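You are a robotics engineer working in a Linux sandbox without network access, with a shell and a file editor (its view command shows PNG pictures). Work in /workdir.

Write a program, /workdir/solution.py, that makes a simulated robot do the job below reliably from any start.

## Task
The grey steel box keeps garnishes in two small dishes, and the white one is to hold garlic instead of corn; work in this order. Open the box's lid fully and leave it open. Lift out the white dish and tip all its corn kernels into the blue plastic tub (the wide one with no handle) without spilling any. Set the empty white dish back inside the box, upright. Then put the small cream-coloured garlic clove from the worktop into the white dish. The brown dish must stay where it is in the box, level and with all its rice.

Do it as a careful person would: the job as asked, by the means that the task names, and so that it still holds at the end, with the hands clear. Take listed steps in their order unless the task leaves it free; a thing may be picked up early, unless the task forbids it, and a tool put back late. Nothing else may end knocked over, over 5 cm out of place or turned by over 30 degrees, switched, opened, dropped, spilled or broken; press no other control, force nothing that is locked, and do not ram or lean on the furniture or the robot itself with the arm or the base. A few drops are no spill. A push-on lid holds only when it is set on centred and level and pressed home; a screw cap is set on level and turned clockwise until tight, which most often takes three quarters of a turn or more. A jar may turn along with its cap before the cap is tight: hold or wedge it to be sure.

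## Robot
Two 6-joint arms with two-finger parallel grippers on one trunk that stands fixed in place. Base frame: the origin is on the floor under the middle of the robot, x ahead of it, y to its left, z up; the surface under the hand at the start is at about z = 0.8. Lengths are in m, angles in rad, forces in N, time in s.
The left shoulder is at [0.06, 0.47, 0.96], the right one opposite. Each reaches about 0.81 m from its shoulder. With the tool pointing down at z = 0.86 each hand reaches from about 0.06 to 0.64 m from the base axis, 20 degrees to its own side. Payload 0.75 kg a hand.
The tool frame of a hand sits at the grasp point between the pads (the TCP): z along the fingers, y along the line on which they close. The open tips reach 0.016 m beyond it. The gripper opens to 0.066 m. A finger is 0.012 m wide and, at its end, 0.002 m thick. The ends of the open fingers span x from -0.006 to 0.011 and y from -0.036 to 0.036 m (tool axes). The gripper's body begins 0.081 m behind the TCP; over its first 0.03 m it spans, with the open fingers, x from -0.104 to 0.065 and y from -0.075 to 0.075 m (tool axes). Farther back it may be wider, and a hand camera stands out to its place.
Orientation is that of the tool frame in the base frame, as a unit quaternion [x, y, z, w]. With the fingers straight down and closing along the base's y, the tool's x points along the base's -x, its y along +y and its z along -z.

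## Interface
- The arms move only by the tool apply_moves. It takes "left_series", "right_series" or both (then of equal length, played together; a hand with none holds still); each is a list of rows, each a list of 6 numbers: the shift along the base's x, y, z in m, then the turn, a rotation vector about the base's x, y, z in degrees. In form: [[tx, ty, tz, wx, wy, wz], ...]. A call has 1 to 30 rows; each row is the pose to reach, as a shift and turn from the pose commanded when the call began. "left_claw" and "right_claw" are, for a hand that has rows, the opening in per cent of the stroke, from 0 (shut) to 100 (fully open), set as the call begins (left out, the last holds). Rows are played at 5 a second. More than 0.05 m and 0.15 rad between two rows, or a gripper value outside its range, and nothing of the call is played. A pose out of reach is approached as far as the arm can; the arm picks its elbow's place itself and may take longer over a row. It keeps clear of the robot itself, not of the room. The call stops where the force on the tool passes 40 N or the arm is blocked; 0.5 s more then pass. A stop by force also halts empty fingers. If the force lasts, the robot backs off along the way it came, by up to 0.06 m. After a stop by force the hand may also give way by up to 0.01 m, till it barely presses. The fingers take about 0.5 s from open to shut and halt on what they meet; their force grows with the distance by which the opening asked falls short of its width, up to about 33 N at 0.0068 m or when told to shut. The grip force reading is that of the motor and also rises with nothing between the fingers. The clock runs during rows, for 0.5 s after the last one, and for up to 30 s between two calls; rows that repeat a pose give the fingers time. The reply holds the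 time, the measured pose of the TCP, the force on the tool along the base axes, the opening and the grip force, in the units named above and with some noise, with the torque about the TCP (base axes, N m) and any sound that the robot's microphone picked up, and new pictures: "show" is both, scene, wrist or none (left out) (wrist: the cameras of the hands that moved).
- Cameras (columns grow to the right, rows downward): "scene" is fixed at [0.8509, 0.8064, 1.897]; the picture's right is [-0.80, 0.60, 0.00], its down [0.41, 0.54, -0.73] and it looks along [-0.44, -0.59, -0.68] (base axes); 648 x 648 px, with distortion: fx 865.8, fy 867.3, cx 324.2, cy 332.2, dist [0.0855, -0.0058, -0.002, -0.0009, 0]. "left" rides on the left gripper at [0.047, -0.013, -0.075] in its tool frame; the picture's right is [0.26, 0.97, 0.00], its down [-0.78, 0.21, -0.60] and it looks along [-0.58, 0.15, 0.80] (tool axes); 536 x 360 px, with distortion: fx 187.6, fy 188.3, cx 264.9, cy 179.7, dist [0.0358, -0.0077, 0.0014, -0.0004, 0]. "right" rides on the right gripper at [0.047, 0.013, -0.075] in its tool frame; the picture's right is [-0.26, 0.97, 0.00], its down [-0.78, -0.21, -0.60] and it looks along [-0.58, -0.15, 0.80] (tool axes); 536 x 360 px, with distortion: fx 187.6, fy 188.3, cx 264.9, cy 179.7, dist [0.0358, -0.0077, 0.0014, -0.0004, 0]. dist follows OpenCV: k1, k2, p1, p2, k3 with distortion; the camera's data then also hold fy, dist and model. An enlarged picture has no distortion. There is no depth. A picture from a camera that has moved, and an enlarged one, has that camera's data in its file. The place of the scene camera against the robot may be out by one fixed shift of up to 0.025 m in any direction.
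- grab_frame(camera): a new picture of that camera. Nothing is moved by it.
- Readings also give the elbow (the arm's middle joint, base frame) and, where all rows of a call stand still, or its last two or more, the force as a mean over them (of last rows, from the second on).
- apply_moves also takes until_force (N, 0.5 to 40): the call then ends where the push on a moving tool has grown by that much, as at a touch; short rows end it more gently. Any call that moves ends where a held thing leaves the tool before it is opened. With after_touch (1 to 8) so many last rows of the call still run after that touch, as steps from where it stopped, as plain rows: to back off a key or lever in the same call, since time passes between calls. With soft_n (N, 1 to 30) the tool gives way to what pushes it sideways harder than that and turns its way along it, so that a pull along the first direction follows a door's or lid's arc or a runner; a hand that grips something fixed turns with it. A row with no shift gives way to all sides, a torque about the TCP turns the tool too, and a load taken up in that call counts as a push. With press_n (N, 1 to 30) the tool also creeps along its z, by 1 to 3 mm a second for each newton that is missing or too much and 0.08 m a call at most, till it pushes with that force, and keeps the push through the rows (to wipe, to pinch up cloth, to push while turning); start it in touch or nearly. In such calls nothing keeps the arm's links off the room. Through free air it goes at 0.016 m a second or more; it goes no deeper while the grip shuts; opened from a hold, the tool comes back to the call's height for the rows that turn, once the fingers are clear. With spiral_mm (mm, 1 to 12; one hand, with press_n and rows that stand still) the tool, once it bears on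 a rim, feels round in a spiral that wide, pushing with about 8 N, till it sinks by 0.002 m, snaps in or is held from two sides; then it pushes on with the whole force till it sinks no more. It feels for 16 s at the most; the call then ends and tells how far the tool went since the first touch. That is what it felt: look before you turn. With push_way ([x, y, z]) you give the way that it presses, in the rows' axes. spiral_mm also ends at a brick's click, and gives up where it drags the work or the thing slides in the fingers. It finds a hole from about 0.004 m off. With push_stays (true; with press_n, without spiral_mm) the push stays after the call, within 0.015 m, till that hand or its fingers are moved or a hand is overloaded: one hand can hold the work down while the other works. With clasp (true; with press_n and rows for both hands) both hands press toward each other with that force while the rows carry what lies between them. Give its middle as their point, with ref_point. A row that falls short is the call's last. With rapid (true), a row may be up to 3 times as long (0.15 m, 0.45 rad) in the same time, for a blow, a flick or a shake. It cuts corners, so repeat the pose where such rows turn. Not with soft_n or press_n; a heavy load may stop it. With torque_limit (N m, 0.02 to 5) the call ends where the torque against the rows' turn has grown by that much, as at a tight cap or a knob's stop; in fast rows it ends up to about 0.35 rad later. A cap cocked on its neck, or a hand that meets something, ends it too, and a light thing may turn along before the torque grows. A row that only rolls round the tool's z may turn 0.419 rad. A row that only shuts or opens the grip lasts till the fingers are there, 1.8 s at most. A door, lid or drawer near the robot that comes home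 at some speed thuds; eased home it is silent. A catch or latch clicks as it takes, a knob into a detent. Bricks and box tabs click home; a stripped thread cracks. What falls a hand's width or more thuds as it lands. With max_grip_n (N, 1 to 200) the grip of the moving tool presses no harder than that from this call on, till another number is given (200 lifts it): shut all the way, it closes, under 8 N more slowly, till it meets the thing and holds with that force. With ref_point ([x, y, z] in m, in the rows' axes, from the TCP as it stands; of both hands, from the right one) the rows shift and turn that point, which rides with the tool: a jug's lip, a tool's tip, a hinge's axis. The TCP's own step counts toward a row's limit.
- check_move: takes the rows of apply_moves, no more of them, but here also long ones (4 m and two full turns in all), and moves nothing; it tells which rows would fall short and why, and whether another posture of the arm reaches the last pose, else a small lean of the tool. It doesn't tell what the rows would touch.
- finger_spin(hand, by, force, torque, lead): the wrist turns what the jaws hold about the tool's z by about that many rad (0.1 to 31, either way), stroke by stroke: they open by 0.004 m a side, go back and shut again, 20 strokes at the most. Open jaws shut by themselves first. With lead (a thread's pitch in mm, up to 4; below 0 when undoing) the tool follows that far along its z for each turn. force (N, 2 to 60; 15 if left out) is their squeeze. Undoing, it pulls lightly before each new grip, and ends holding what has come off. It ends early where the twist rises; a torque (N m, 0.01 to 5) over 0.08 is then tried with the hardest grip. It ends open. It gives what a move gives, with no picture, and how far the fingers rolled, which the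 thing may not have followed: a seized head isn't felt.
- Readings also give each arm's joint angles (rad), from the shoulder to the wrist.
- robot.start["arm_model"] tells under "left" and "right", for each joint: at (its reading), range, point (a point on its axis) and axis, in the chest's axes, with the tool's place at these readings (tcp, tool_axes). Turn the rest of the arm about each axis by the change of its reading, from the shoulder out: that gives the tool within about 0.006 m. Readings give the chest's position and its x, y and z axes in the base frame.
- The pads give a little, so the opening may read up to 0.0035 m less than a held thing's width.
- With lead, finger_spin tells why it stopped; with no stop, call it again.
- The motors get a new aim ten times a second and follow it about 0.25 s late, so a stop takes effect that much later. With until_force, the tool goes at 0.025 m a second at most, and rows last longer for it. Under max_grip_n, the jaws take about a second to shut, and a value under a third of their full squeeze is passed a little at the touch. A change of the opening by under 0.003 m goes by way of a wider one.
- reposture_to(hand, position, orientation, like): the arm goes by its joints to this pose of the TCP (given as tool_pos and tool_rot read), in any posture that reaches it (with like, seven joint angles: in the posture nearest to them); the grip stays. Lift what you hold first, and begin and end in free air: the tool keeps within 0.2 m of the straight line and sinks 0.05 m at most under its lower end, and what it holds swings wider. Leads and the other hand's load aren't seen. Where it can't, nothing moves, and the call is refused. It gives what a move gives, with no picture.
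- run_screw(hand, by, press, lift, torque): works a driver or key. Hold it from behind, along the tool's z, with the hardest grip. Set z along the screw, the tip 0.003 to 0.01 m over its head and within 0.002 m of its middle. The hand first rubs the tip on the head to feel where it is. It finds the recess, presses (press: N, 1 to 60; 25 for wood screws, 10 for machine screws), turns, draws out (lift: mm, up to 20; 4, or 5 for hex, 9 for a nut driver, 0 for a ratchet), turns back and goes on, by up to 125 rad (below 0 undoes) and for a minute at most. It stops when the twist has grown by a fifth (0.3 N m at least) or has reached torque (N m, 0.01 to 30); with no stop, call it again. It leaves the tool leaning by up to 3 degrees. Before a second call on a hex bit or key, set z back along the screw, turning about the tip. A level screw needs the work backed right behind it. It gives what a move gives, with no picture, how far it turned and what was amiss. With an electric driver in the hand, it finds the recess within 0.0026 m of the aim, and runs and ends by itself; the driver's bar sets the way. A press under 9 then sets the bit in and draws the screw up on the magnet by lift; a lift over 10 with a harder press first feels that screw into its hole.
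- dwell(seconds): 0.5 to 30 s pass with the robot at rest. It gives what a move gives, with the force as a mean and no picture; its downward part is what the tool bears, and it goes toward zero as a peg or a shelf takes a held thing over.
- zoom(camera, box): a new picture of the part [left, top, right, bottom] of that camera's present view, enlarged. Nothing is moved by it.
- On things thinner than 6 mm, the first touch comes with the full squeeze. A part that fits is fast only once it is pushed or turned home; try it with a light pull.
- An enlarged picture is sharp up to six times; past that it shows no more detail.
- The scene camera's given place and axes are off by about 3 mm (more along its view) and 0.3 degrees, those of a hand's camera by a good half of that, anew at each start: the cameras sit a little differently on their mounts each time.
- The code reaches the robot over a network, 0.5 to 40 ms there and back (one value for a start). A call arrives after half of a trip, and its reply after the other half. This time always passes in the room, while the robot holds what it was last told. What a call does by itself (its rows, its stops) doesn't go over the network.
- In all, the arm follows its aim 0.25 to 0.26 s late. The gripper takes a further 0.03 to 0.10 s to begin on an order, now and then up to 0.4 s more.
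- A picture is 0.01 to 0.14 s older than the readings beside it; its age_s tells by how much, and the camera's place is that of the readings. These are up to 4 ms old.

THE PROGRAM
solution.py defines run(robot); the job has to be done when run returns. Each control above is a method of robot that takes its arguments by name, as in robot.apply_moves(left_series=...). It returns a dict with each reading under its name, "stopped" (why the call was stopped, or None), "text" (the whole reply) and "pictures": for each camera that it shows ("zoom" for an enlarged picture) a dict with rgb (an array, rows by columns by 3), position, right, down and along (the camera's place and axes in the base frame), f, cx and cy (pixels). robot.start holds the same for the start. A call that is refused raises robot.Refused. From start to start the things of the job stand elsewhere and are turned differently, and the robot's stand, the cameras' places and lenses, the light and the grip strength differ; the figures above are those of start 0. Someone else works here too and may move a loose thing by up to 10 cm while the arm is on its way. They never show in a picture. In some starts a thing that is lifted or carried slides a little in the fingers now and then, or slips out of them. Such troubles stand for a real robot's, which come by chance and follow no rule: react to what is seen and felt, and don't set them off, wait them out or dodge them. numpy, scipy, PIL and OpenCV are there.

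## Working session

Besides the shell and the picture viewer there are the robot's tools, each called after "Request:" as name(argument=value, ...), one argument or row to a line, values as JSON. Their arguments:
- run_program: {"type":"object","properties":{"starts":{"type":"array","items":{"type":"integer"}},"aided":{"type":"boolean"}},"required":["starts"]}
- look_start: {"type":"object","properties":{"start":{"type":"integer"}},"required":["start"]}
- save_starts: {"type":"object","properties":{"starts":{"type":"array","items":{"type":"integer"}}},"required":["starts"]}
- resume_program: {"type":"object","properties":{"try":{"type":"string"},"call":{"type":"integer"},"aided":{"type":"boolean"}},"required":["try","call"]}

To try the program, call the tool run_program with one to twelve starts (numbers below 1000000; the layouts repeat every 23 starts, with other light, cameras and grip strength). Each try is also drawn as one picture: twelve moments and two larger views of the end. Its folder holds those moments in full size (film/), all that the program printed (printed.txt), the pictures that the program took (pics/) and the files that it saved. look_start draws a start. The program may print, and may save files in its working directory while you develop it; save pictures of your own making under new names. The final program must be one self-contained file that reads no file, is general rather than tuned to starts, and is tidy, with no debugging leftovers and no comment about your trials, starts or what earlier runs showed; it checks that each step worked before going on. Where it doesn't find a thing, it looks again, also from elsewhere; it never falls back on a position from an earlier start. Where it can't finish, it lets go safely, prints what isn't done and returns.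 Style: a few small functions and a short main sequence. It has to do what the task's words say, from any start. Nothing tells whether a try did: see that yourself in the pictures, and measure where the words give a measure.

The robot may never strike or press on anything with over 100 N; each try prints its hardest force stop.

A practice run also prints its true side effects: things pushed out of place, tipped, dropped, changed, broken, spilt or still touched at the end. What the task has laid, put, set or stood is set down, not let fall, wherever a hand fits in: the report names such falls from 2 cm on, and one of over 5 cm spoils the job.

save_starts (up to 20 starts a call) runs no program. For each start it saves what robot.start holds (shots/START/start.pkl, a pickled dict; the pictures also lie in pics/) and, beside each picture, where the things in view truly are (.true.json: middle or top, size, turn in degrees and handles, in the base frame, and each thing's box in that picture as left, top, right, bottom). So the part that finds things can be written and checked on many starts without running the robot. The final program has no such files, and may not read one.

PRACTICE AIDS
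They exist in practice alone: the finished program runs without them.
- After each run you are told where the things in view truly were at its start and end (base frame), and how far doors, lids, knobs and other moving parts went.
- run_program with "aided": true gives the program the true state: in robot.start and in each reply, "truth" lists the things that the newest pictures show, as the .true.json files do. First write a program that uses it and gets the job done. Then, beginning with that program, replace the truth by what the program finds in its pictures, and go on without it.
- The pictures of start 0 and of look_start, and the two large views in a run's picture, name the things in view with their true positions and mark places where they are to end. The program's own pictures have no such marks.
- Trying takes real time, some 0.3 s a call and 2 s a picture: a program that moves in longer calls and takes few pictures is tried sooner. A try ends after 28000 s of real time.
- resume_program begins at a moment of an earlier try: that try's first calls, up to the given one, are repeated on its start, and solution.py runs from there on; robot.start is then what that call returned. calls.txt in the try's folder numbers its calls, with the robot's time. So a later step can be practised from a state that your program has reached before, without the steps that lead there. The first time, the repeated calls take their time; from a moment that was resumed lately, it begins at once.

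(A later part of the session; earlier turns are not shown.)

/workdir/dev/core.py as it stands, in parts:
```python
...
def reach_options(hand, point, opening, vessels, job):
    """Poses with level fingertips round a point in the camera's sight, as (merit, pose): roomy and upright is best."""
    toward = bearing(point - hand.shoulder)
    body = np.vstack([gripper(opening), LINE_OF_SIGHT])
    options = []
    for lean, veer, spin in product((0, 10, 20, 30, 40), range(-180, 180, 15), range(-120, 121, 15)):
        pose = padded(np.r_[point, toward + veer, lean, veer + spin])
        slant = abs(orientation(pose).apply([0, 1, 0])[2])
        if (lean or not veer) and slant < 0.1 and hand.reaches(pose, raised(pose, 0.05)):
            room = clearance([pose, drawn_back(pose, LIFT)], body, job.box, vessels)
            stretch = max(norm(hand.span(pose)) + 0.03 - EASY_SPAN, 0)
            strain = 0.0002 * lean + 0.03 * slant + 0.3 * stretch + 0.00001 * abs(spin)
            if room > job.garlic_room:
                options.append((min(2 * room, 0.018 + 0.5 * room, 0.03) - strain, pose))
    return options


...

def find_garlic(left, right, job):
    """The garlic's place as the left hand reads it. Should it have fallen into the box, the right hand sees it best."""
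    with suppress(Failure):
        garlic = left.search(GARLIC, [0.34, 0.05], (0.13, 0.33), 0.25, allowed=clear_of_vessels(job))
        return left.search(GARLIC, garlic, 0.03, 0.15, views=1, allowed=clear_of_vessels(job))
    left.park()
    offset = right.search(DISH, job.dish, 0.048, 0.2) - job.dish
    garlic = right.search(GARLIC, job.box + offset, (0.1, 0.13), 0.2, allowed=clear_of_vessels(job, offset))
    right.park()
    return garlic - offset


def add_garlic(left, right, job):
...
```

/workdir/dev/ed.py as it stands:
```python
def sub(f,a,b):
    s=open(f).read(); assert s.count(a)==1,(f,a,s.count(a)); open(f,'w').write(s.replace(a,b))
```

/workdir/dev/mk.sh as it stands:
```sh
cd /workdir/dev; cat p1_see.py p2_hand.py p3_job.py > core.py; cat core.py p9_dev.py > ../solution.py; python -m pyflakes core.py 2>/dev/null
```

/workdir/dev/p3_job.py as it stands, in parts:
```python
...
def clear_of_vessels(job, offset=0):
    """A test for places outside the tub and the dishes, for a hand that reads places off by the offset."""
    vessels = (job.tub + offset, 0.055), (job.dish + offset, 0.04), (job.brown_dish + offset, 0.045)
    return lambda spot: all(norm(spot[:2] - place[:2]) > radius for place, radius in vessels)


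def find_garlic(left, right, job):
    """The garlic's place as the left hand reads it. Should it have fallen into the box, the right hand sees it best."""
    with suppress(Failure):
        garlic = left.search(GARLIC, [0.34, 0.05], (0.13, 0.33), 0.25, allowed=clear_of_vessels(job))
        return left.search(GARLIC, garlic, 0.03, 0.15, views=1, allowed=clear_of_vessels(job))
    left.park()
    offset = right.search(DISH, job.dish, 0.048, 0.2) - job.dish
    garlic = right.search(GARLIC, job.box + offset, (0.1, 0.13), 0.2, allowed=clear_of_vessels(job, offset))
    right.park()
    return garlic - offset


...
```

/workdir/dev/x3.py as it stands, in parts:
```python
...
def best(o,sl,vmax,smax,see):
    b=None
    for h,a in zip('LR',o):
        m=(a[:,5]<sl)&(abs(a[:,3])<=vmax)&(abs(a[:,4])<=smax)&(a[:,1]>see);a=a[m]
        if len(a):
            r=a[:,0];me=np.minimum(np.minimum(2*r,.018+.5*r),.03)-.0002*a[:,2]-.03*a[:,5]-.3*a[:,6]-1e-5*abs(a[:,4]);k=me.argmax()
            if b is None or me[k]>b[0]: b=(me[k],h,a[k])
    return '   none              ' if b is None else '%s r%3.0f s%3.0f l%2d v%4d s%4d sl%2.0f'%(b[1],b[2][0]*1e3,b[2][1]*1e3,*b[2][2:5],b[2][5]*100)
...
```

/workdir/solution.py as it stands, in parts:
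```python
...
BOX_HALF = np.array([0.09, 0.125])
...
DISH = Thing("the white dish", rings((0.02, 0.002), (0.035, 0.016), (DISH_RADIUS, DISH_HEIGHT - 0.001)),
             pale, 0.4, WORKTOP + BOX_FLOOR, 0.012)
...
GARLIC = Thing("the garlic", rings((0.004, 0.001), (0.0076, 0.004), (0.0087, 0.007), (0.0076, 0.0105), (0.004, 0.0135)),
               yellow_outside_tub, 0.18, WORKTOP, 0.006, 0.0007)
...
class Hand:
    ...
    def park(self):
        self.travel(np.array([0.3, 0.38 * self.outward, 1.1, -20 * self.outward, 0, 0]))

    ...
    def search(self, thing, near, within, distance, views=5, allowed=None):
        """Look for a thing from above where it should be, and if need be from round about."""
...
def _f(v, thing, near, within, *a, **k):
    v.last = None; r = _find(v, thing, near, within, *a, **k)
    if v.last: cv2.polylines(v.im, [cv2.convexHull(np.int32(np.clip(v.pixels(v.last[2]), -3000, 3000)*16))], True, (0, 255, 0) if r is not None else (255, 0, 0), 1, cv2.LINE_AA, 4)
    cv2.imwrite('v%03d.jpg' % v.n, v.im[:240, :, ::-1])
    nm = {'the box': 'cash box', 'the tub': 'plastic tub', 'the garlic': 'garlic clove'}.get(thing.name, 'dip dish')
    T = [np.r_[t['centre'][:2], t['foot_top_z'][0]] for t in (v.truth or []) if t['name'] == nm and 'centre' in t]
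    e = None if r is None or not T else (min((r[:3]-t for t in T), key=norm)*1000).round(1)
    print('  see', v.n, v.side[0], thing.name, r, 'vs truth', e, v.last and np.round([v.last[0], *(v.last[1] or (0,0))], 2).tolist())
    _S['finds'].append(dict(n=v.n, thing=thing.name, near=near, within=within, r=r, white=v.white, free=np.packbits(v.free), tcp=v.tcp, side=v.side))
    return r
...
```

```bash
cd /workdir; cp dev/core_050.py solution.py; f(){ sed -e 's/  */ /g; s/\[ /[/g; s/ \]/]/g; s/the //; s/vs truth/e/; s/0\.\([0-9]\)/.\1/g; s/array//g' | cut -c1-150; }; for s in 265 268 261; do echo == $s; grep -m1 -B22 "^No.*out of reach" runs/057_start$s/mylog.txt | grep "see\|^No" | f; done; echo; grep -m1 -B16 "^No" runs/057_start261/mylog.txt | f; for s in 262 267; do echo; grep -m1 -B10 "^No.*get down" runs/057_start$s/mylog.txt | f; done; grep -B2 -A1 "^stop" runs/057_start26[57]/mylog.txt -h | f
```

```text
== 265
 see 215 l white dish [.4226 -.1212 .81 3.6269] e [-5.4 -5.2 6.] [.0, -.16, -1.02]
 see 216 l garlic None e None None
 see 218 l garlic None e None None
 see 220 l garlic None e None None
 see 222 l garlic None e None None
 see 224 l garlic None e None None
 see 226 l garlic None e None None
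 see 230 r white dish [.4095 -.124 .8064 3.3956] e [-18.5 -8. 2.4] [.0, -.2, -1.0]
 see 232 r garlic [.3214 -.207 .8 -.4837] e [-25.6 -2. -0.] [.0, .32, .02]
No [-80. -33.] garlic is out of reach 233
== 268
 see 215 l white dish [.4111 -.1246 .8057 1.721] e [-2.9 -.6 1.7] [.0, -.24, -1.06]
 see 216 l garlic None e None None
 see 218 l garlic None e None [.0, .13, .0]
 see 220 l garlic None e None None
 see 222 l garlic None e None None
 see 224 l garlic None e None None
 see 226 l garlic None e None None
 see 230 r white dish [.4024 -.1137 .809 1.4599] e [-11.6 1.3 5.] [.0, -.26, -1.02]
 see 232 r garlic None e None None
 see 234 r garlic [.3181 -.1736 .7998 1.966] e [-15.9 13.4 .8] [.0, .2, .0]
No [-78. -13.] garlic is out of reach 235
== 261
 see 178 r white dish [.4289 -.0656 .8091 -.98] e [-2.1 -.6 5.1] [.0, -.13, -.97]
 see 180 r garlic [.3731 -.1019 .7999 -2.7566] e [6.1 5.1 -1.1] [.0, .36, .04]
 see 184 r garlic [.3717 -.1046 .8 -1.5989] e [4.7 2.4 -1.] [.0, .36, .05]
 see 187 r garlic [.3688 -.1049 .8 -4.1579] e [1.8 2.1 -1.] [.0, .39, .05]
 see 195 r garlic None e None None
No [-66. 14.] garlic is no longer where it was 195
 see 201 l white dish [.4232 -.0667 .8089 -.6768] e [-7.8 -1.7 4.9] [.0, -.07, -.94]
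 see 202 l garlic None e None None
 see 204 l garlic [.3616 -.166 .8 -.0063] e [-18.4 -22. -1.] [.0, .36, .1]
 see 206 l garlic [.3935 -.1626 .7999 .0762] e [13.5 -18.6 -1.1] [.0, .27, .01]
No [-53. -23.] garlic is out of reach 206

 see 174 l garlic None e None None
175 l t247 to [.3 .38 1.1] [-20. 0. 0.] err [.8 1.4 -3.4] F [2. -2. -8.] w .0663 
176 r t250 to [.3993 -.0923 1.03] [48. 10. 48.] err [1.2 -5.1 -.4] F [-16. -16. -9.] w .0299 
177 r grip .066 w .066 moved [-.4 .4 -.1]
 see 178 r white dish [.4289 -.0656 .8091 -.98] e [-2.1 -.6 5.1] [.0, -.13, -.97]
179 r t253 to [.4169 -.1365 1.0127] [43. 5. 43.] err [.4 .9 .1] F [6. 6. 5.] w .066 
 see 180 r garlic [.3731 -.1019 .7999 -2.7566] e [6.1 5.1 -1.1] [.0, .36, .04]
181 r t258 to [.3 -.38 1.1] [20. 0. 0.] err [1.9 0. 1.] F [12. 5. 7.] w .066 
best garlic 21.6 ['right', ([.003, .001, .016, 20.121, 10. , 180.]), ([-0. , .001, .022, 33.062, 10. , -30.])]
182 l t262 to [.3 .38 1.1] [-20. 0. 0.] err [1.1 1.6 -.1] F [4. -2. -1.] w .0663 
183 r t265 to [.3668 -.1028 .9635] [50. 0. 50.] err [0. -3.8 .7] F [-13. -16. -6.] w .066 
 see 184 r garlic [.3717 -.1046 .8 -1.5989] e [4.7 2.4 -1.] [.0, .36, .05]
186 r t275 to [.3889 -.0983 .8992] [200. 10. 180.] err [-.3 -3.8 6.2] F [4. 3. 6.] w .0359 
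 see 187 r garlic [.3688 -.1049 .8 -4.1579] e [1.8 2.1 -1.] [.0, .39, .05]
194 r glide [.3803 -.1007 .8647] err [-.8 -.1 -.7] w .0359 [[1,0,-1 0,0,0 0,1,1 0,0,-1 0,1,1 0,0,-1 -1,0,-1]]
 see 195 r garlic None e None None
No [-66. 14.] garlic is no longer where it was 195

301 l t423 to [.3 .38 1.1] [-20. 0. 0.] err [1.8 -.3 1.6] F [2. -1. -2.] w .0661 
302 r t426 to [.342 -.0475 .9629] [56. 5. 56.] err [-.8 -7.2 3.9] F [-11. -18. -6.] w .0661 
 see 303 r garlic [.3594 -.0564 .7998 7.2882] e [4.4 -14.4 -1.2] [.0, .18, .0]
305 r t434 to [.3896 -.0583 .8958] [176. 20. 0.] err [-3.6 -6. .1] F [-21. -21. -4.] w .0359 
 see 306 r garlic [.3492 -.0427 .8001 4.4034] e [-5.8 -.7 -.9] [.0, .38, .08]
311 r glide [.3674 -.0439 .8632] err [.1 -.6 -1.1] w .0359 [[2,-1,0 1,0,-2 -1,0,-5 1,0,1 0,-1,-3]]
 see 312 r garlic [.348 -.0458 .8001 3.1199] e [-7. -3.8 -.9] [.0, .39, .09]
317 r glide [.3587 -.0465 .8426] err [-1.1 -.7 1.7] w .0359 [[-2,-2,-10 1,0,3 0,1,1 0,0,1 -1,-2,-6]]
 see 318 r garlic [.3495 -.0457 .8 4.2939] e [-5.5 -3.7 -1.] [.0, .38, .07]
324 r glide [.3507 -.0458 .8062] err [.2 2.6 33.3] w .0359 [[2,1,4 0,0,2 0,0,7 1,2,7 1,2,7 -2,-2,-12]]
No [-70. 33.] fingers did not get down to the garlic 324

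 see 255 r garlic [.3988 -.0335 .8061 1.479] e [-.2 2.5 6.1] [.0, .33, .02]
256 r t357 to [.4132 -.0331 .9066] [19. 10. -150.] err [-4.7 -5. -31.] F [-1. -1. -8.] w .036 
257 r t359 to [.3784 -.0362 .9054] [19. 10. -150.] err [-.6 -.6 -4.8] F [6. 8. 4.] w .036 
 see 258 r garlic [.3968 -.0382 .8064 1.443] e [-.2 -1.2 6.4] [.0, .28, .01]
265 r glide [.3822 -.0389 .8712] err [-1.7 -.2 1.3] w .0356 [[-2,1,-1 0,0,5 0,0,2 0,0,0 0,1,3 0,1,4 0,-2,-9]]
 see 266 r garlic [.3963 -.0377 .8063 1.3704] e [-.7 -.7 6.3] [.0, .29, .02]
272 r glide [.3853 -.0372 .8494] err [.2 -1. 23.3] w .0352 [[-1,0,10 4,0,1 3,0,7 3,1,8 3,1,8 -10,-2,-25]]
 see 273 r garlic [.3968 -.0373 .8064 1.2781] e [-.2 -1.3 6.4] [.0, .28, .01]
stop 276 stopped in row 1 (right hand): force on the tool passed its limit 
277 r glide [.3904 -.0353 .8119] err [3.4 5.9 62.6] w .0366 [[-3,0,12 -1,2,12 3,7,13 0,-1,6]]
No [-66. 80.] fingers did not get down to the garlic 277
183 r glide [.3713 -.1964 .8426] err [.6 -.7 .7] w .036 [[-1,2,1 -1,0,1 0,-1,0 2,-1,0 0,-1,0]]
 see 184 r garlic [.3623 -.193 .8002 -3.091] e [-3.7 -0. -.8] [.0, .38, .11]
stop 189 stopped in row 1 (right hand): force on the tool passed its limit 
190 r glide [.3635 -.1933 .8064] err [2.8 2. 21.2] w .0363 [[3,-2,1 1,0,2 2,0,6 2,1,6 3,2,6 4,-4,9]]
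--
272 r glide [.3853 -.0372 .8494] err [.2 -1. 23.3] w .0352 [[-1,0,10 4,0,1 3,0,7 3,1,8 3,1,8 -10,-2,-25]]
 see 273 r garlic [.3968 -.0373 .8064 1.2781] e [-.2 -1.3 6.4] [.0, .28, .01]
stop 276 stopped in row 1 (right hand): force on the tool passed its limit 
277 r glide [.3904 -.0353 .8119] err [3.4 5.9 62.6] w .0366 [[-3,0,12 -1,2,12 3,7,13 0,-1,6]]
```

```bash
cd /workdir/dev; python - <<'E'
from ed import sub
f='p3_job.py'
sub(f,'''    offset = right.search(DISH, job.dish, 0.048, 0.2) - job.dish
    garlic = right.search(GARLIC, job.box + offset, (0.1, 0.13), 0.2, allowed=clear_of_vessels(job, offset))
    right.park()
    return garlic - offset
''','''    offset = right.search(DISH, job.dish, 0.048, 0.15) - job.dish
    garlic = right.search(GARLIC, job.box + offset, (0.1, 0.13), 0.2, allowed=clear_of_vessels(job, offset))
    garlic = right.search(GARLIC, garlic + [0.024, 0, 0, 0], 0.048, 0.15, 1, clear_of_vessels(job, offset)) - offset
    right.park()
    return np.r_[job.box[:2] + np.clip((garlic - job.box)[:2], 0.012 - BOX_HALF, BOX_HALF - 0.012), garlic[2:]]
''')
E
sh mk.sh; cat p8_box.py >> ../solution.py
```

```text
(no output)
```

Request:
run_program(
  starts=[265,268,264,269,270,259],
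  aided=true,
)

```text
start 265: the program ran to its end; ended at 429 s after 319 calls; force stops 0; side effects: none; picture: runs/058_start265/film.png
truly, at the start (base frame, m): cash box lid middle [0.429, -0.17, 0.873], turned to -0.0 degrees (shut 0.0, open 100.0); plastic tub middle [0.374, 0.176, 0.845], turned -26.0 degrees; garlic clove middle [0.32, 0.0, 0.807], turned 30.0 degrees; cash box hook middle [0.331, -0.181, 0.834], turned to 80.0 degrees (shut 0.0, open 80.0); cash box middle [0.43, -0.17, 0.832], turned -90.0 degrees; press lever middle [0.65, -0.15, 0.997], turned to 115.0 degrees (shut -14.0, open 115.0); press plate middle [0.647, 0.165, 0.933], turned to 105.0 degrees (shut 0.0, open 105.0)
truly, at the end (base frame, m): cash box lid middle [0.539, -0.172, 0.953], turned to 100.0 degrees (shut 0.0, open 100.0); dip dish middle [0.426, -0.121, 0.819], turned -95.0 degrees; plastic tub middle [0.374, 0.176, 0.845], turned -26.0 degrees; cash box top [0.426, -0.175, 0.804], turned -88.0 degrees; garlic clove middle [0.421, -0.1, 0.82], turned 97.0 degrees; dip dish middle [0.428, -0.236, 0.819], turned -88.0 degrees; cash box middle [0.426, -0.175, 0.832], turned -88.0 degrees; cash box hook middle [0.327, -0.189, 0.834], turned to 80.0 degrees (shut 0.0, open 80.0); press lever middle [0.65, -0.15, 0.997], turned to 115.0 degrees (shut -14.0, open 115.0); tortilla press middle [0.65, 0.021, 0.843], turned -90.0 degrees; press plate middle [0.647, 0.165, 0.933], turned to 105.0 degrees (shut 0.0, open 105.0); sealed salt shaker middle [0.7, -0.23, 0.844], turned -90.0 degrees; plastic cup middle [0.57, -0.5, 0.854], turned -90.0 degrees; kitchen scale tare button middle [0.544, 0.315, 0.819], slid to -0.0 (shut 0.0, open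 0.002); chilli middle [0.804, 0.022, 0.808]; hibiscus jug middle [0.74, -0.35, 0.905], turned -50.0 degrees
truly, parts that move: cash box lid turns from 0 (shut) to 100 (open) degrees: -0 at the start, -0 to 100 on the way, 100 at the end; cash box hook turns from 0 (shut) to 80 (open) degrees: 80 at the start, 80 to 80 on the way, 80 at the end; press lever turns from -14 (shut) to 115 (open) degrees: 115 at the start, 115 to 115 on the way, 115 at the end; press plate turns from 0 (shut) to 105 (open) degrees: 105 at the start, 105 to 105 on the way, 105 at the end; kitchen scale tare button slides from 0 (shut) to 2 (open) mm: -0 at the start, -0 to -0 on the way, -0 at the end
Trouble what the left hand held slipped out
No [-72.  71.] the garlic is no longer where it was 186
Got [-72.  71.] est [-77.  74.] r [172.  20.   0.] 101 calls
No [-72.  71.] what the right hand held slipped out 314
In dish

start 268: the program ran to its end; ended at 663 s after 473 calls; force stops 0; side effects: none; picture: runs/058_start268/film.png
truly, at the start (base frame, m): cash box lid middle [0.429, -0.17, 0.873], turned to -0.0 degrees (shut 0.0, open 100.0); plastic tub middle [0.32, 0.188, 0.845], turned -143.0 degrees; garlic clove middle [0.325, -0.006, 0.807], turned 134.0 degrees; cash box hook middle [0.331, -0.181, 0.834], turned to 80.0 degrees (shut 0.0, open 80.0); cash box middle [0.43, -0.17, 0.832], turned -90.0 degrees; press lever middle [0.65, -0.15, 0.997], turned to 115.0 degrees (shut -14.0, open 115.0); kitchen scale tare button middle [0.544, 0.315, 0.819], slid to -0.0 (shut 0.0, open 0.002)
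truly, at the end (base frame, m): cash box lid middle [0.539, -0.166, 0.953], turned to 100.0 degrees (shut 0.0, open 100.0); dip dish middle [0.431, -0.112, 0.819], turned -92.0 degrees; plastic tub middle [0.32, 0.188, 0.845], turned -143.0 degrees; cash box top [0.426, -0.164, 0.804], turned -91.0 degrees; garlic clove middle [0.361, -0.189, 0.811], turned 7.0 degrees; dip dish middle [0.425, -0.225, 0.819], turned -91.0 degrees; cash box hook middle [0.327, -0.174, 0.834], turned to 80.0 degrees (shut 0.0, open 80.0); cash box middle [0.426, -0.164, 0.832], turned -91.0 degrees; plastic cup middle [0.57, -0.5, 0.854], turned -90.0 degrees; press lever middle [0.65, -0.15, 0.997], turned to 115.0 degrees (shut -14.0, open 115.0); press plate middle [0.647, 0.165, 0.933], turned to 105.0 degrees (shut 0.0, open 105.0); enamel mug middle [0.57, -0.64, 0.84], turned -70.0 degrees
truly, parts that move: cash box lid turns from 0 (shut) to 100 (open) degrees: -0 at the start, -0 to 100 on the way, 100 at the end; cash box hook turns from 0 (shut) to 80 (open) degrees: 80 at the start, 80 to 80 on the way, 80 at the end; press lever turns from -14 (shut) to 115 (open) degrees: 115 at the start, 115 to 115 on the way, 115 at the end; kitchen scale tare button slides from 0 (shut) to 2 (open) mm: -0 at the start, -0 to -0 on the way, -0 at the end; press plate turns from 0 (shut) to 105 (open) degrees: 105 at the start, 105 to 105 on the way, 105 at the end
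Trouble the fingers did not get down to the dish
Got [-59. -26.] est [-59. -18.] r [162.  10. 180.] 26 calls
Got [-47.  76.] est [-42.  78.] r [49.  0. 75.] 26 calls
Got [-71.  28.] est [-74.  45.] r [169.  20.   0.] 51 calls
No [-63.   6.] the fingers did not get down to the garlic 409
Got [-63.   6.] est [-66.  22.] r [182.  10. 180.] 26 calls

start 264: the program ran to its end; ended at 256 s after 190 calls; force stops 0; side effects: none; picture: runs/058_start264/film.png
truly, at the start (base frame, m): cash box lid middle [0.429, -0.07, 0.873], turned to -0.0 degrees (shut 0.0, open 100.0); plastic tub middle [0.398, 0.319, 0.845], turned 39.0 degrees; garlic clove middle [0.32, 0.084, 0.807], turned -147.0 degrees; cash box hook middle [0.331, -0.081, 0.834], turned to 80.0 degrees (shut 0.0, open 80.0); cash box middle [0.43, -0.07, 0.832], turned -90.0 degrees; press lever middle [0.65, -0.05, 0.997], turned to 115.0 degrees (shut -14.0, open 115.0)
truly, at the end (base frame, m): cash box lid middle [0.543, -0.07, 0.953], turned to 100.0 degrees (shut 0.0, open 100.0); dip dish middle [0.412, 0.004, 0.819], turned -70.0 degrees; plastic tub middle [0.398, 0.319, 0.845], turned 39.0 degrees; cash box top [0.43, -0.071, 0.804], turned -90.0 degrees; garlic clove middle [0.39, 0.003, 0.82], turned 70.0 degrees; dip dish middle [0.431, -0.131, 0.819], turned -90.0 degrees; cash box hook middle [0.331, -0.082, 0.834], turned to 80.0 degrees (shut 0.0, open 80.0); cash box middle [0.43, -0.071, 0.832], turned -90.0 degrees; press lever middle [0.65, -0.05, 0.997], turned to 115.0 degrees (shut -14.0, open 115.0); tortilla press middle [0.65, 0.122, 0.843], turned -90.0 degrees; press plate middle [0.647, 0.265, 0.933], turned to 105.0 degrees (shut 0.0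, open 105.0); plastic cup middle [0.57, -0.4, 0.854], turned -90.0 degrees; sealed salt shaker middle [0.7, -0.13, 0.844], turned -90.0 degrees; enamel mug middle [0.57, -0.54, 0.84], turned -70.0 degrees; kitchen scale tare button middle [0.544, 0.415, 0.819], slid to -0.0 (shut 0.0, open 0.002)
truly, parts that move: cash box lid turns from 0 (shut) to 100 (open) degrees: -0 at the start, -0 to 100 on the way, 100 at the end; cash box hook turns from 0 (shut) to 80 (open) degrees: 80 at the start, 80 to 80 on the way, 80 at the end; press lever turns from -14 (shut) to 115 (open) degrees: 115 at the start, 115 to 115 on the way, 115 at the end; kitchen scale tare button slides from 0 (shut) to 2 (open) mm: -0 at the start, -0 to -0 on the way, -0 at the end; press plate turns from 0 (shut) to 105 (open) degrees: 105 at the start, 105 to 105 on the way, 105 at the end
No [-110.  155.] what the left hand held slipped out 121
No [-110.  149.] what the left hand held slipped out 184
In dish

start 269: the program ran to its end; ended at 554 s after 374 calls; force stops 0; side effects: none; picture: runs/058_start269/film.png
truly, at the start (base frame, m): cash box lid middle [0.429, -0.12, 0.873], turned to -0.0 degrees (shut 0.0, open 100.0); plastic tub middle [0.434, 0.171, 0.845], turned -60.0 degrees; garlic clove middle [0.303, -0.099, 0.807], turned -74.0 degrees; cash box hook middle [0.331, -0.131, 0.834], turned to 80.0 degrees (shut 0.0, open 80.0); cash box middle [0.43, -0.12, 0.832], turned -90.0 degrees; press lever middle [0.65, -0.1, 0.997], turned to 115.0 degrees (shut -14.0, open 115.0); press plate middle [0.647, 0.215, 0.933], turned to 105.0 degrees (shut 0.0, open 105.0)
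truly, at the end (base frame, m): cash box lid middle [0.541, -0.121, 0.953], turned to 100.0 degrees (shut 0.0, open 100.0); dip dish middle [0.425, -0.068, 0.819], turned -92.0 degrees; plastic tub middle [0.434, 0.171, 0.845], turned -60.0 degrees; cash box top [0.428, -0.121, 0.804], turned -90.0 degrees; garlic clove middle [0.364, -0.159, 0.81], turned -60.0 degrees; dip dish middle [0.428, -0.181, 0.819], turned -90.0 degrees; cash box hook middle [0.329, -0.133, 0.834], turned to 80.0 degrees (shut 0.0, open 80.0); plastic cup middle [0.57, -0.45, 0.854], turned -90.0 degrees; kitchen scale tare button middle [0.544, 0.365, 0.819], slid to -0.0 (shut 0.0, open 0.002); cash box middle [0.428, -0.121, 0.832], turned -90.0 degrees; press plate middle [0.647, 0.215, 0.933], turned to 105.0 degrees (shut 0.0, open 105.0); enamel mug middle [0.57, -0.59, 0.84], turned -70.0 degrees; kitchen scale middle [0.63, 0.42, 0.809], turned -90.0 degrees
truly, parts that move: cash box lid turns from 0 (shut) to 100 (open) degrees: -0 at the start, -0 to 100 on the way, 100 at the end; cash box hook turns from 0 (shut) to 80 (open) degrees: 80 at the start, 80 to 80 on the way, 80 at the end; press lever turns from -14 (shut) to 115 (open) degrees: 115 at the start, 115 to 115 on the way, 115 at the end; press plate turns from 0 (shut) to 105 (open) degrees: 105 at the start, 105 to 105 on the way, 105 at the end; kitchen scale tare button slides from 0 (shut) to 2 (open) mm: -0 at the start, -0 to -0 on the way, -0 at the end
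Got [-58.   6.] est [-56.   0.] r [198.  10. 180.] 25 calls
Got [-51.   3.] est [-53.  -2.] r [48.  0. 30.] 26 calls
Got [-65.  24.] est [-68.  24.] r [186.  10. 180.] 25 calls
Got [-67.  48.] est [-70.  50.] r [173.  10. 165.] 29 calls

start 270: the program ran to its end; ended at 543 s after 408 calls; force stops 0; side effects: none; picture: runs/058_start270/film.png
truly, at the start (base frame, m): cash box lid middle [0.429, -0.07, 0.873], turned to -0.0 degrees (shut 0.0, open 100.0); plastic tub middle [0.331, 0.301, 0.845], turned -51.0 degrees; garlic clove middle [0.328, 0.102, 0.807], turned 99.0 degrees; cash box hook middle [0.331, -0.081, 0.834], turned to 80.0 degrees (shut 0.0, open 80.0); cash box middle [0.43, -0.07, 0.832], turned -90.0 degrees; press lever middle [0.65, -0.05, 0.997], turned to 115.0 degrees (shut -14.0, open 115.0)
truly, at the end (base frame, m): cash box lid middle [0.518, -0.087, 0.953], turned to 100.0 degrees (shut 0.0, open 100.0); dip dish middle [0.41, -0.019, 0.819], turned -85.0 degrees; plastic tub middle [0.331, 0.301, 0.845], turned -51.0 degrees; cash box top [0.405, -0.078, 0.804], turned -95.0 degrees; garlic clove middle [0.363, -0.061, 0.811], turned 146.0 degrees; dip dish middle [0.406, -0.149, 0.819], turned -94.0 degrees; plastic cup middle [0.57, -0.4, 0.854], turned -90.0 degrees; cash box hook middle [0.305, -0.081, 0.834], turned to 80.0 degrees (shut 0.0, open 80.0); press plate middle [0.647, 0.265, 0.933], turned to 105.0 degrees (shut 0.0, open 105.0); enamel mug middle [0.57, -0.54, 0.84], turned -70.0 degrees; cash box middle [0.405, -0.078, 0.832], turned -95.0 degrees
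truly, parts that move: cash box lid turns from 0 (shut) to 100 (open) degrees: -0 at the start, -0 to 100 on the way, 100 at the end; cash box hook turns from 0 (shut) to 80 (open) degrees: 80 at the start, 80 to 80 on the way, 80 at the end; press lever turns from -14 (shut) to 115 (open) degrees: 115 at the start, 115 to 115 on the way, 115 at the end; press plate turns from 0 (shut) to 105 (open) degrees: 105 at the start, 105 to 105 on the way, 105 at the end; kitchen scale tare button slides from 0 (shut) to 2 (open) mm: -0 at the start, -0 to -0 on the way, -0 at the end
Got [-55.  16.] est [-51.  18.] r [53.  0. 45.] 24 calls
Got [-63. -32.] est [-55. -31.] r [  50.    0. -120.] 52 calls
Got [-59. -12.] est [-78. -15.] r [173.  20.   0.] 52 calls
Got [-44.   0.] est [-69.  -0.] r [173.  10. 165.] 25 calls

start 259: the program ran to its end; ended at 618 s after 461 calls; force stops 0; side effects: none; picture: runs/058_start259/film.png
truly, at the start (base frame, m): cash box lid middle [0.429, -0.12, 0.873], turned to -0.0 degrees (shut 0.0, open 100.0); plastic tub middle [0.437, 0.136, 0.845], turned -13.0 degrees; garlic clove middle [0.297, 0.082, 0.807], turned -27.0 degrees; cash box hook middle [0.331, -0.131, 0.834], turned to 80.0 degrees (shut 0.0, open 80.0); cash box middle [0.43, -0.12, 0.832], turned -90.0 degrees; press lever middle [0.65, -0.1, 0.997], turned to 115.0 degrees (shut -14.0, open 115.0); press plate middle [0.647, 0.215, 0.933], turned to 105.0 degrees (shut 0.0, open 105.0)
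truly, at the end (base frame, m): cash box lid middle [0.528, -0.115, 0.953], turned to 100.0 degrees (shut 0.0, open 100.0); dip dish middle [0.412, -0.058, 0.819], turned -81.0 degrees; plastic tub middle [0.437, 0.136, 0.845], turned -13.0 degrees; cash box top [0.415, -0.118, 0.804], turned -89.0 degrees; garlic clove middle [0.368, -0.1, 0.811], turned -80.0 degrees; dip dish middle [0.417, -0.178, 0.819], turned -89.0 degrees; cash box hook middle [0.316, -0.131, 0.834], turned to 80.0 degrees (shut 0.0, open 80.0); plastic cup middle [0.57, -0.45, 0.854], turned -90.0 degrees; cash box middle [0.415, -0.118, 0.832], turned -89.0 degrees; press plate middle [0.647, 0.215, 0.933], turned to 105.0 degrees (shut 0.0, open 105.0); enamel mug middle [0.57, -0.59, 0.84], turned -70.0 degrees; kitchen scale middle [0.63, 0.42, 0.809], turned -90.0 degrees
truly, parts that move: cash box lid turns from 0 (shut) to 100 (open) degrees: -0 at the start, -0 to 100 on the way, 100 at the end; cash box hook turns from 0 (shut) to 80 (open) degrees: 80 at the start, 80 to 80 on the way, 80 at the end; press lever turns from -14 (shut) to 115 (open) degrees: 115 at the start, 115 to 115 on the way, 115 at the end; press plate turns from 0 (shut) to 105 (open) degrees: 105 at the start, 105 to 105 on the way, 105 at the end; kitchen scale tare button slides from 0 (shut) to 2 (open) mm: -0 at the start, -0 to -0 on the way, -0 at the end; second utensil cabinet drawer slides from 0 (shut) to 475 (open) mm: 0 at the start, 0 to 0 on the way, 0 at the end
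Got [-70.  60.] est [-69.  56.] r [174.  10.   0.] 27 calls
No [-70.  60.] what the right hand held slipped out 273
Got [-172.   36.] est [-190.   37.] r [66.  0. 60.] 27 calls
Got [-64. -15.] est [-75. -15.] r [170.  20.   0.] 27 calls
Got [-67.  -4.] est [-78.  -3.] r [171.  20.   0.] 25 calls
```

```bash
cd /workdir/dev; python - <<'E'
from ed import sub
f='p3_job.py'
sub(f,'''    """The garlic's place as the left hand reads it. Should it have fallen into the box, the right hand sees it best."""
    with suppress(Failure):
        garlic = left.search(GARLIC, [0.34, 0.05], (0.13, 0.33), 0.25, allowed=clear_of_vessels(job))
        return left.search(GARLIC, garlic, 0.03, 0.15, views=1, allowed=clear_of_vessels(job))
    left.park()
    offset = right.search(DISH, job.dish, 0.048, 0.15) - job.dish
    garlic = right.search(GARLIC, job.box + offset, (0.1, 0.13), 0.2, allowed=clear_of_vessels(job, offset))
    garlic = right.search(GARLIC, garlic + [0.024, 0, 0, 0], 0.048, 0.15, 1, clear_of_vessels(job, offset)) - offset
    right.park()
    return np.r_[job.box[:2] + np.clip((garlic - job.box)[:2], 0.012 - BOX_HALF, BOX_HALF - 0.012), garlic[2:]]
''','''    """The garlic's place, as the left hand reads it."""
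    with suppress(Failure):
        garlic = left.search(GARLIC, [0.34, 0.05], (0.13, 0.33), 0.25, allowed=clear_of_vessels(job))
        return left.search(GARLIC, garlic, 0.03, 0.15, views=1, allowed=clear_of_vessels(job))
    left.park()
    garlic = find_fallen_garlic(right, job)
    right.park()
    return garlic
''')
sub(f,'''def find_garlic(left, right, job):
''','''def find_fallen_garlic(hand, job):
    """Look for the garlic in the box, from over its front wall, and place it by the white dish."""
    offset = hand.search(DISH, job.dish, 0.048, 0.15) - job.dish
    allowed = clear_of_vessels(job, offset)
    garlic = hand.search(GARLIC, job.box + offset, (0.1, 0.13), 0.2, allowed=allowed)
    garlic = hand.search(GARLIC, garlic + [0.024, 0, 0, 0], 0.048, 0.15, views=1, allowed=allowed) - offset
    inside = BOX_HALF - 0.012
    return np.r_[np.clip(garlic[:2], job.box[:2] - inside, job.box[:2] + inside), garlic[2:]]


def find_garlic(left, right, job):
''')
sub(f,'''    """Poses with level fingertips round a point in the camera's sight, as (merit, pose): roomy and upright is best."""''','''    """Poses with level fingertips round a point that stays in sight, as (merit, pose): best if roomy and upright."""''')
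E
cat p1_see.py p2_hand.py p3_job.py > core.py; cp core.py ../solution.py; cp core.py core_059.py; python -m py_compile ../solution.py && awk 'length>120' ../solution.py; diff core_050.py core.py
```

```text
35c35
< DISH_WALL_SLOPE = 18
---
> DISH_WALL_SLOPE, TUB_WALL_SLOPE = 18, 12
38a39
> LINE_OF_SIGHT = np.linspace([0.047, 0.0, -0.075], [0.008, 0.0, 0.009], 10)
550c551
<     job.brown_dish = dish[:3] + 2 * to_middle
---
>     job.brown_dish = dish + np.r_[2 * to_middle, 0]
700c701
<     job.tub = left.search(TUB, [0.4, 0.22], 0.2, 0.22)
---
>     tub_last_seen, job.tub = job.tub, left.search(TUB, [0.4, 0.22], 0.2, 0.22)
701a703,704
>     if job.dish_seen_as is not DISH and job.tub_before_fall is None:
>         job.tub_before_fall = tub_last_seen
716a720,737
> def restore_tub(left, right, job):
>     """Should a falling dish have knocked the tub aside, slide it back by its rim."""
>     def way_back():
>         job.tub = left.search(TUB, job.tub, 0.12, 0.15)
>         return np.r_[(job.tub_before_fall - job.tub)[:2], 0]
> 
>     if job.tub_before_fall is None or norm(shift := way_back()) < 0.03:
>         return
>     pinch = np.r_[job.tub[:3] + [-TUB_RADIUS, 0, TUB_HEIGHT], 0, TUB_WALL_SLOPE, 90]
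>     left.travel(drawn_back(pinch, 0.05), opening=0.04)
>     left.glide(pinch)
>     left.grip(0)
>     left.move(shifted(left.pose, shift), step=0.005)
>     left.release()
>     if norm(way_back()) > 0.03:
>         raise Failure("the tub is not back at its place")
> 
> 
719,720c740,741
< def reach_options(hand, point, opening, box, vessels):
<     """Poses with the fingers' pads at a point, as (merit, pose): roomy, upright and with level fingertips."""
---
> def reach_options(hand, point, opening, vessels, job):
>     """Poses with level fingertips round a point that stays in sight, as (merit, pose): best if roomy and upright."""
722c743
<     body = gripper(opening)
---
>     body = np.vstack([gripper(opening), LINE_OF_SIGHT])
724c745
<     for lean, veer, spin in product((0, 10, 20, 30, 40), range(-90, 91, 15), range(-120, 121, 15)):
---
>     for lean, veer, spin in product((0, 10, 20, 30, 40), range(-180, 180, 15), range(-120, 121, 15)):
727,728c748,749
<         if (lean or not veer) and slant < 0.26 and hand.reaches(pose, raised(pose, 0.05)):
<             room = clearance([pose], body, box, vessels)
---
>         if (lean or not veer) and slant < 0.1 and hand.reaches(pose, raised(pose, 0.05)):
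>             room = clearance([pose, drawn_back(pose, LIFT)], body, job.box, vessels)
731c752,753
<             options.append((min(2 * room, 0.018 + 0.5 * room, 0.03) - strain, pose))
---
>             if room > job.garlic_room:
>                 options.append((min(2 * room, 0.018 + 0.5 * room, 0.03) - strain, pose))
740,741c762,763
<         picks = reach_options(hand, garlic[:3] + up(GARLIC_MIDDLE), GARLIC_OPENING, job.box, vessels)
<         drops = reach_options(hand, job.dish[:3] + up(DISH_BOTTOM + GARLIC_MIDDLE), 0.026, job.box, vessels[:2])
---
>         picks = reach_options(hand, garlic[:3] + up(GARLIC_MIDDLE), GARLIC_OPENING, vessels, job)
>         drops = reach_options(hand, job.dish[:3] + up(DISH_BOTTOM + GARLIC_MIDDLE), 0.026, vessels[:2], job)
749c771
< def take_garlic(hand, garlic, pick):
---
> def take_garlic(hand, garlic, pick, job):
755c777,780
<         thing = GARLIC._replace(foot=np.clip(hand.fingertips(), WORKTOP - 0.006, WORKTOP + 0.006))
---
>         if hand.fingertips() > WORKTOP + 0.011:
>             job.garlic_room += 0.003
>             raise Failure("the fingers did not get down to the garlic")
>         thing = GARLIC._replace(foot=np.clip(hand.fingertips(), WORKTOP - 0.006, WORKTOP + 0.008))
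781,784c806,830
< def add_garlic(left, right, job):
<     def in_the_open(spot):
<         return all(norm(spot[:2] - place[:2]) > radius
<                    for place, radius in ((job.tub, 0.055), (job.dish, 0.04), (job.brown_dish, 0.045)))
---
> def clear_of_vessels(job, offset=0):
>     """A test for places outside the tub and the dishes, for a hand that reads places off by the offset."""
>     vessels = (job.tub + offset, 0.055), (job.dish + offset, 0.04), (job.brown_dish + offset, 0.045)
>     return lambda spot: all(norm(spot[:2] - place[:2]) > radius for place, radius in vessels)
> 
> 
> def find_fallen_garlic(hand, job):
>     """Look for the garlic in the box, from over its front wall, and place it by the white dish."""
>     offset = hand.search(DISH, job.dish, 0.048, 0.15) - job.dish
>     allowed = clear_of_vessels(job, offset)
>     garlic = hand.search(GARLIC, job.box + offset, (0.1, 0.13), 0.2, allowed=allowed)
>     garlic = hand.search(GARLIC, garlic + [0.024, 0, 0, 0], 0.048, 0.15, views=1, allowed=allowed) - offset
>     inside = BOX_HALF - 0.012
>     return np.r_[np.clip(garlic[:2], job.box[:2] - inside, job.box[:2] + inside), garlic[2:]]
> 
> 
> def find_garlic(left, right, job):
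>     """The garlic's place, as the left hand reads it."""
>     with suppress(Failure):
>         garlic = left.search(GARLIC, [0.34, 0.05], (0.13, 0.33), 0.25, allowed=clear_of_vessels(job))
>         return left.search(GARLIC, garlic, 0.03, 0.15, views=1, allowed=clear_of_vessels(job))
>     left.park()
>     garlic = find_fallen_garlic(right, job)
>     right.park()
>     return garlic
785a832,833
> 
> def add_garlic(left, right, job):
788,789c836
<     garlic = left.search(GARLIC, [0.34, 0.05], (0.13, 0.33), 0.25, allowed=in_the_open)
<     garlic = left.search(GARLIC, garlic, 0.03, 0.15, views=1, allowed=in_the_open)
---
>     garlic = find_garlic(left, right, job)
793,794c840,841
<         garlic = right.search(GARLIC, garlic, 0.048, 0.15, allowed=in_the_open)
<     take_garlic(hand, garlic, pick)
---
>         garlic = right.search(GARLIC, garlic, 0.048, 0.15, allowed=clear_of_vessels(job))
>     take_garlic(hand, garlic, pick, job)
831c878
<     job = SimpleNamespace(pinch_room=0.011)
---
>     job = SimpleNamespace(pinch_room=0.011, garlic_room=-0.006, tub=None, tub_before_fall=None)
833c880,881
<              (add_garlic, "put the garlic into the white dish"), (check_for_spills, "check for spilt corn")]
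---
>              (restore_tub, "see that the tub is at its place"), (add_garlic, "put the garlic into the white dish"),
>              (check_for_spills, "check for spilt corn")]
```

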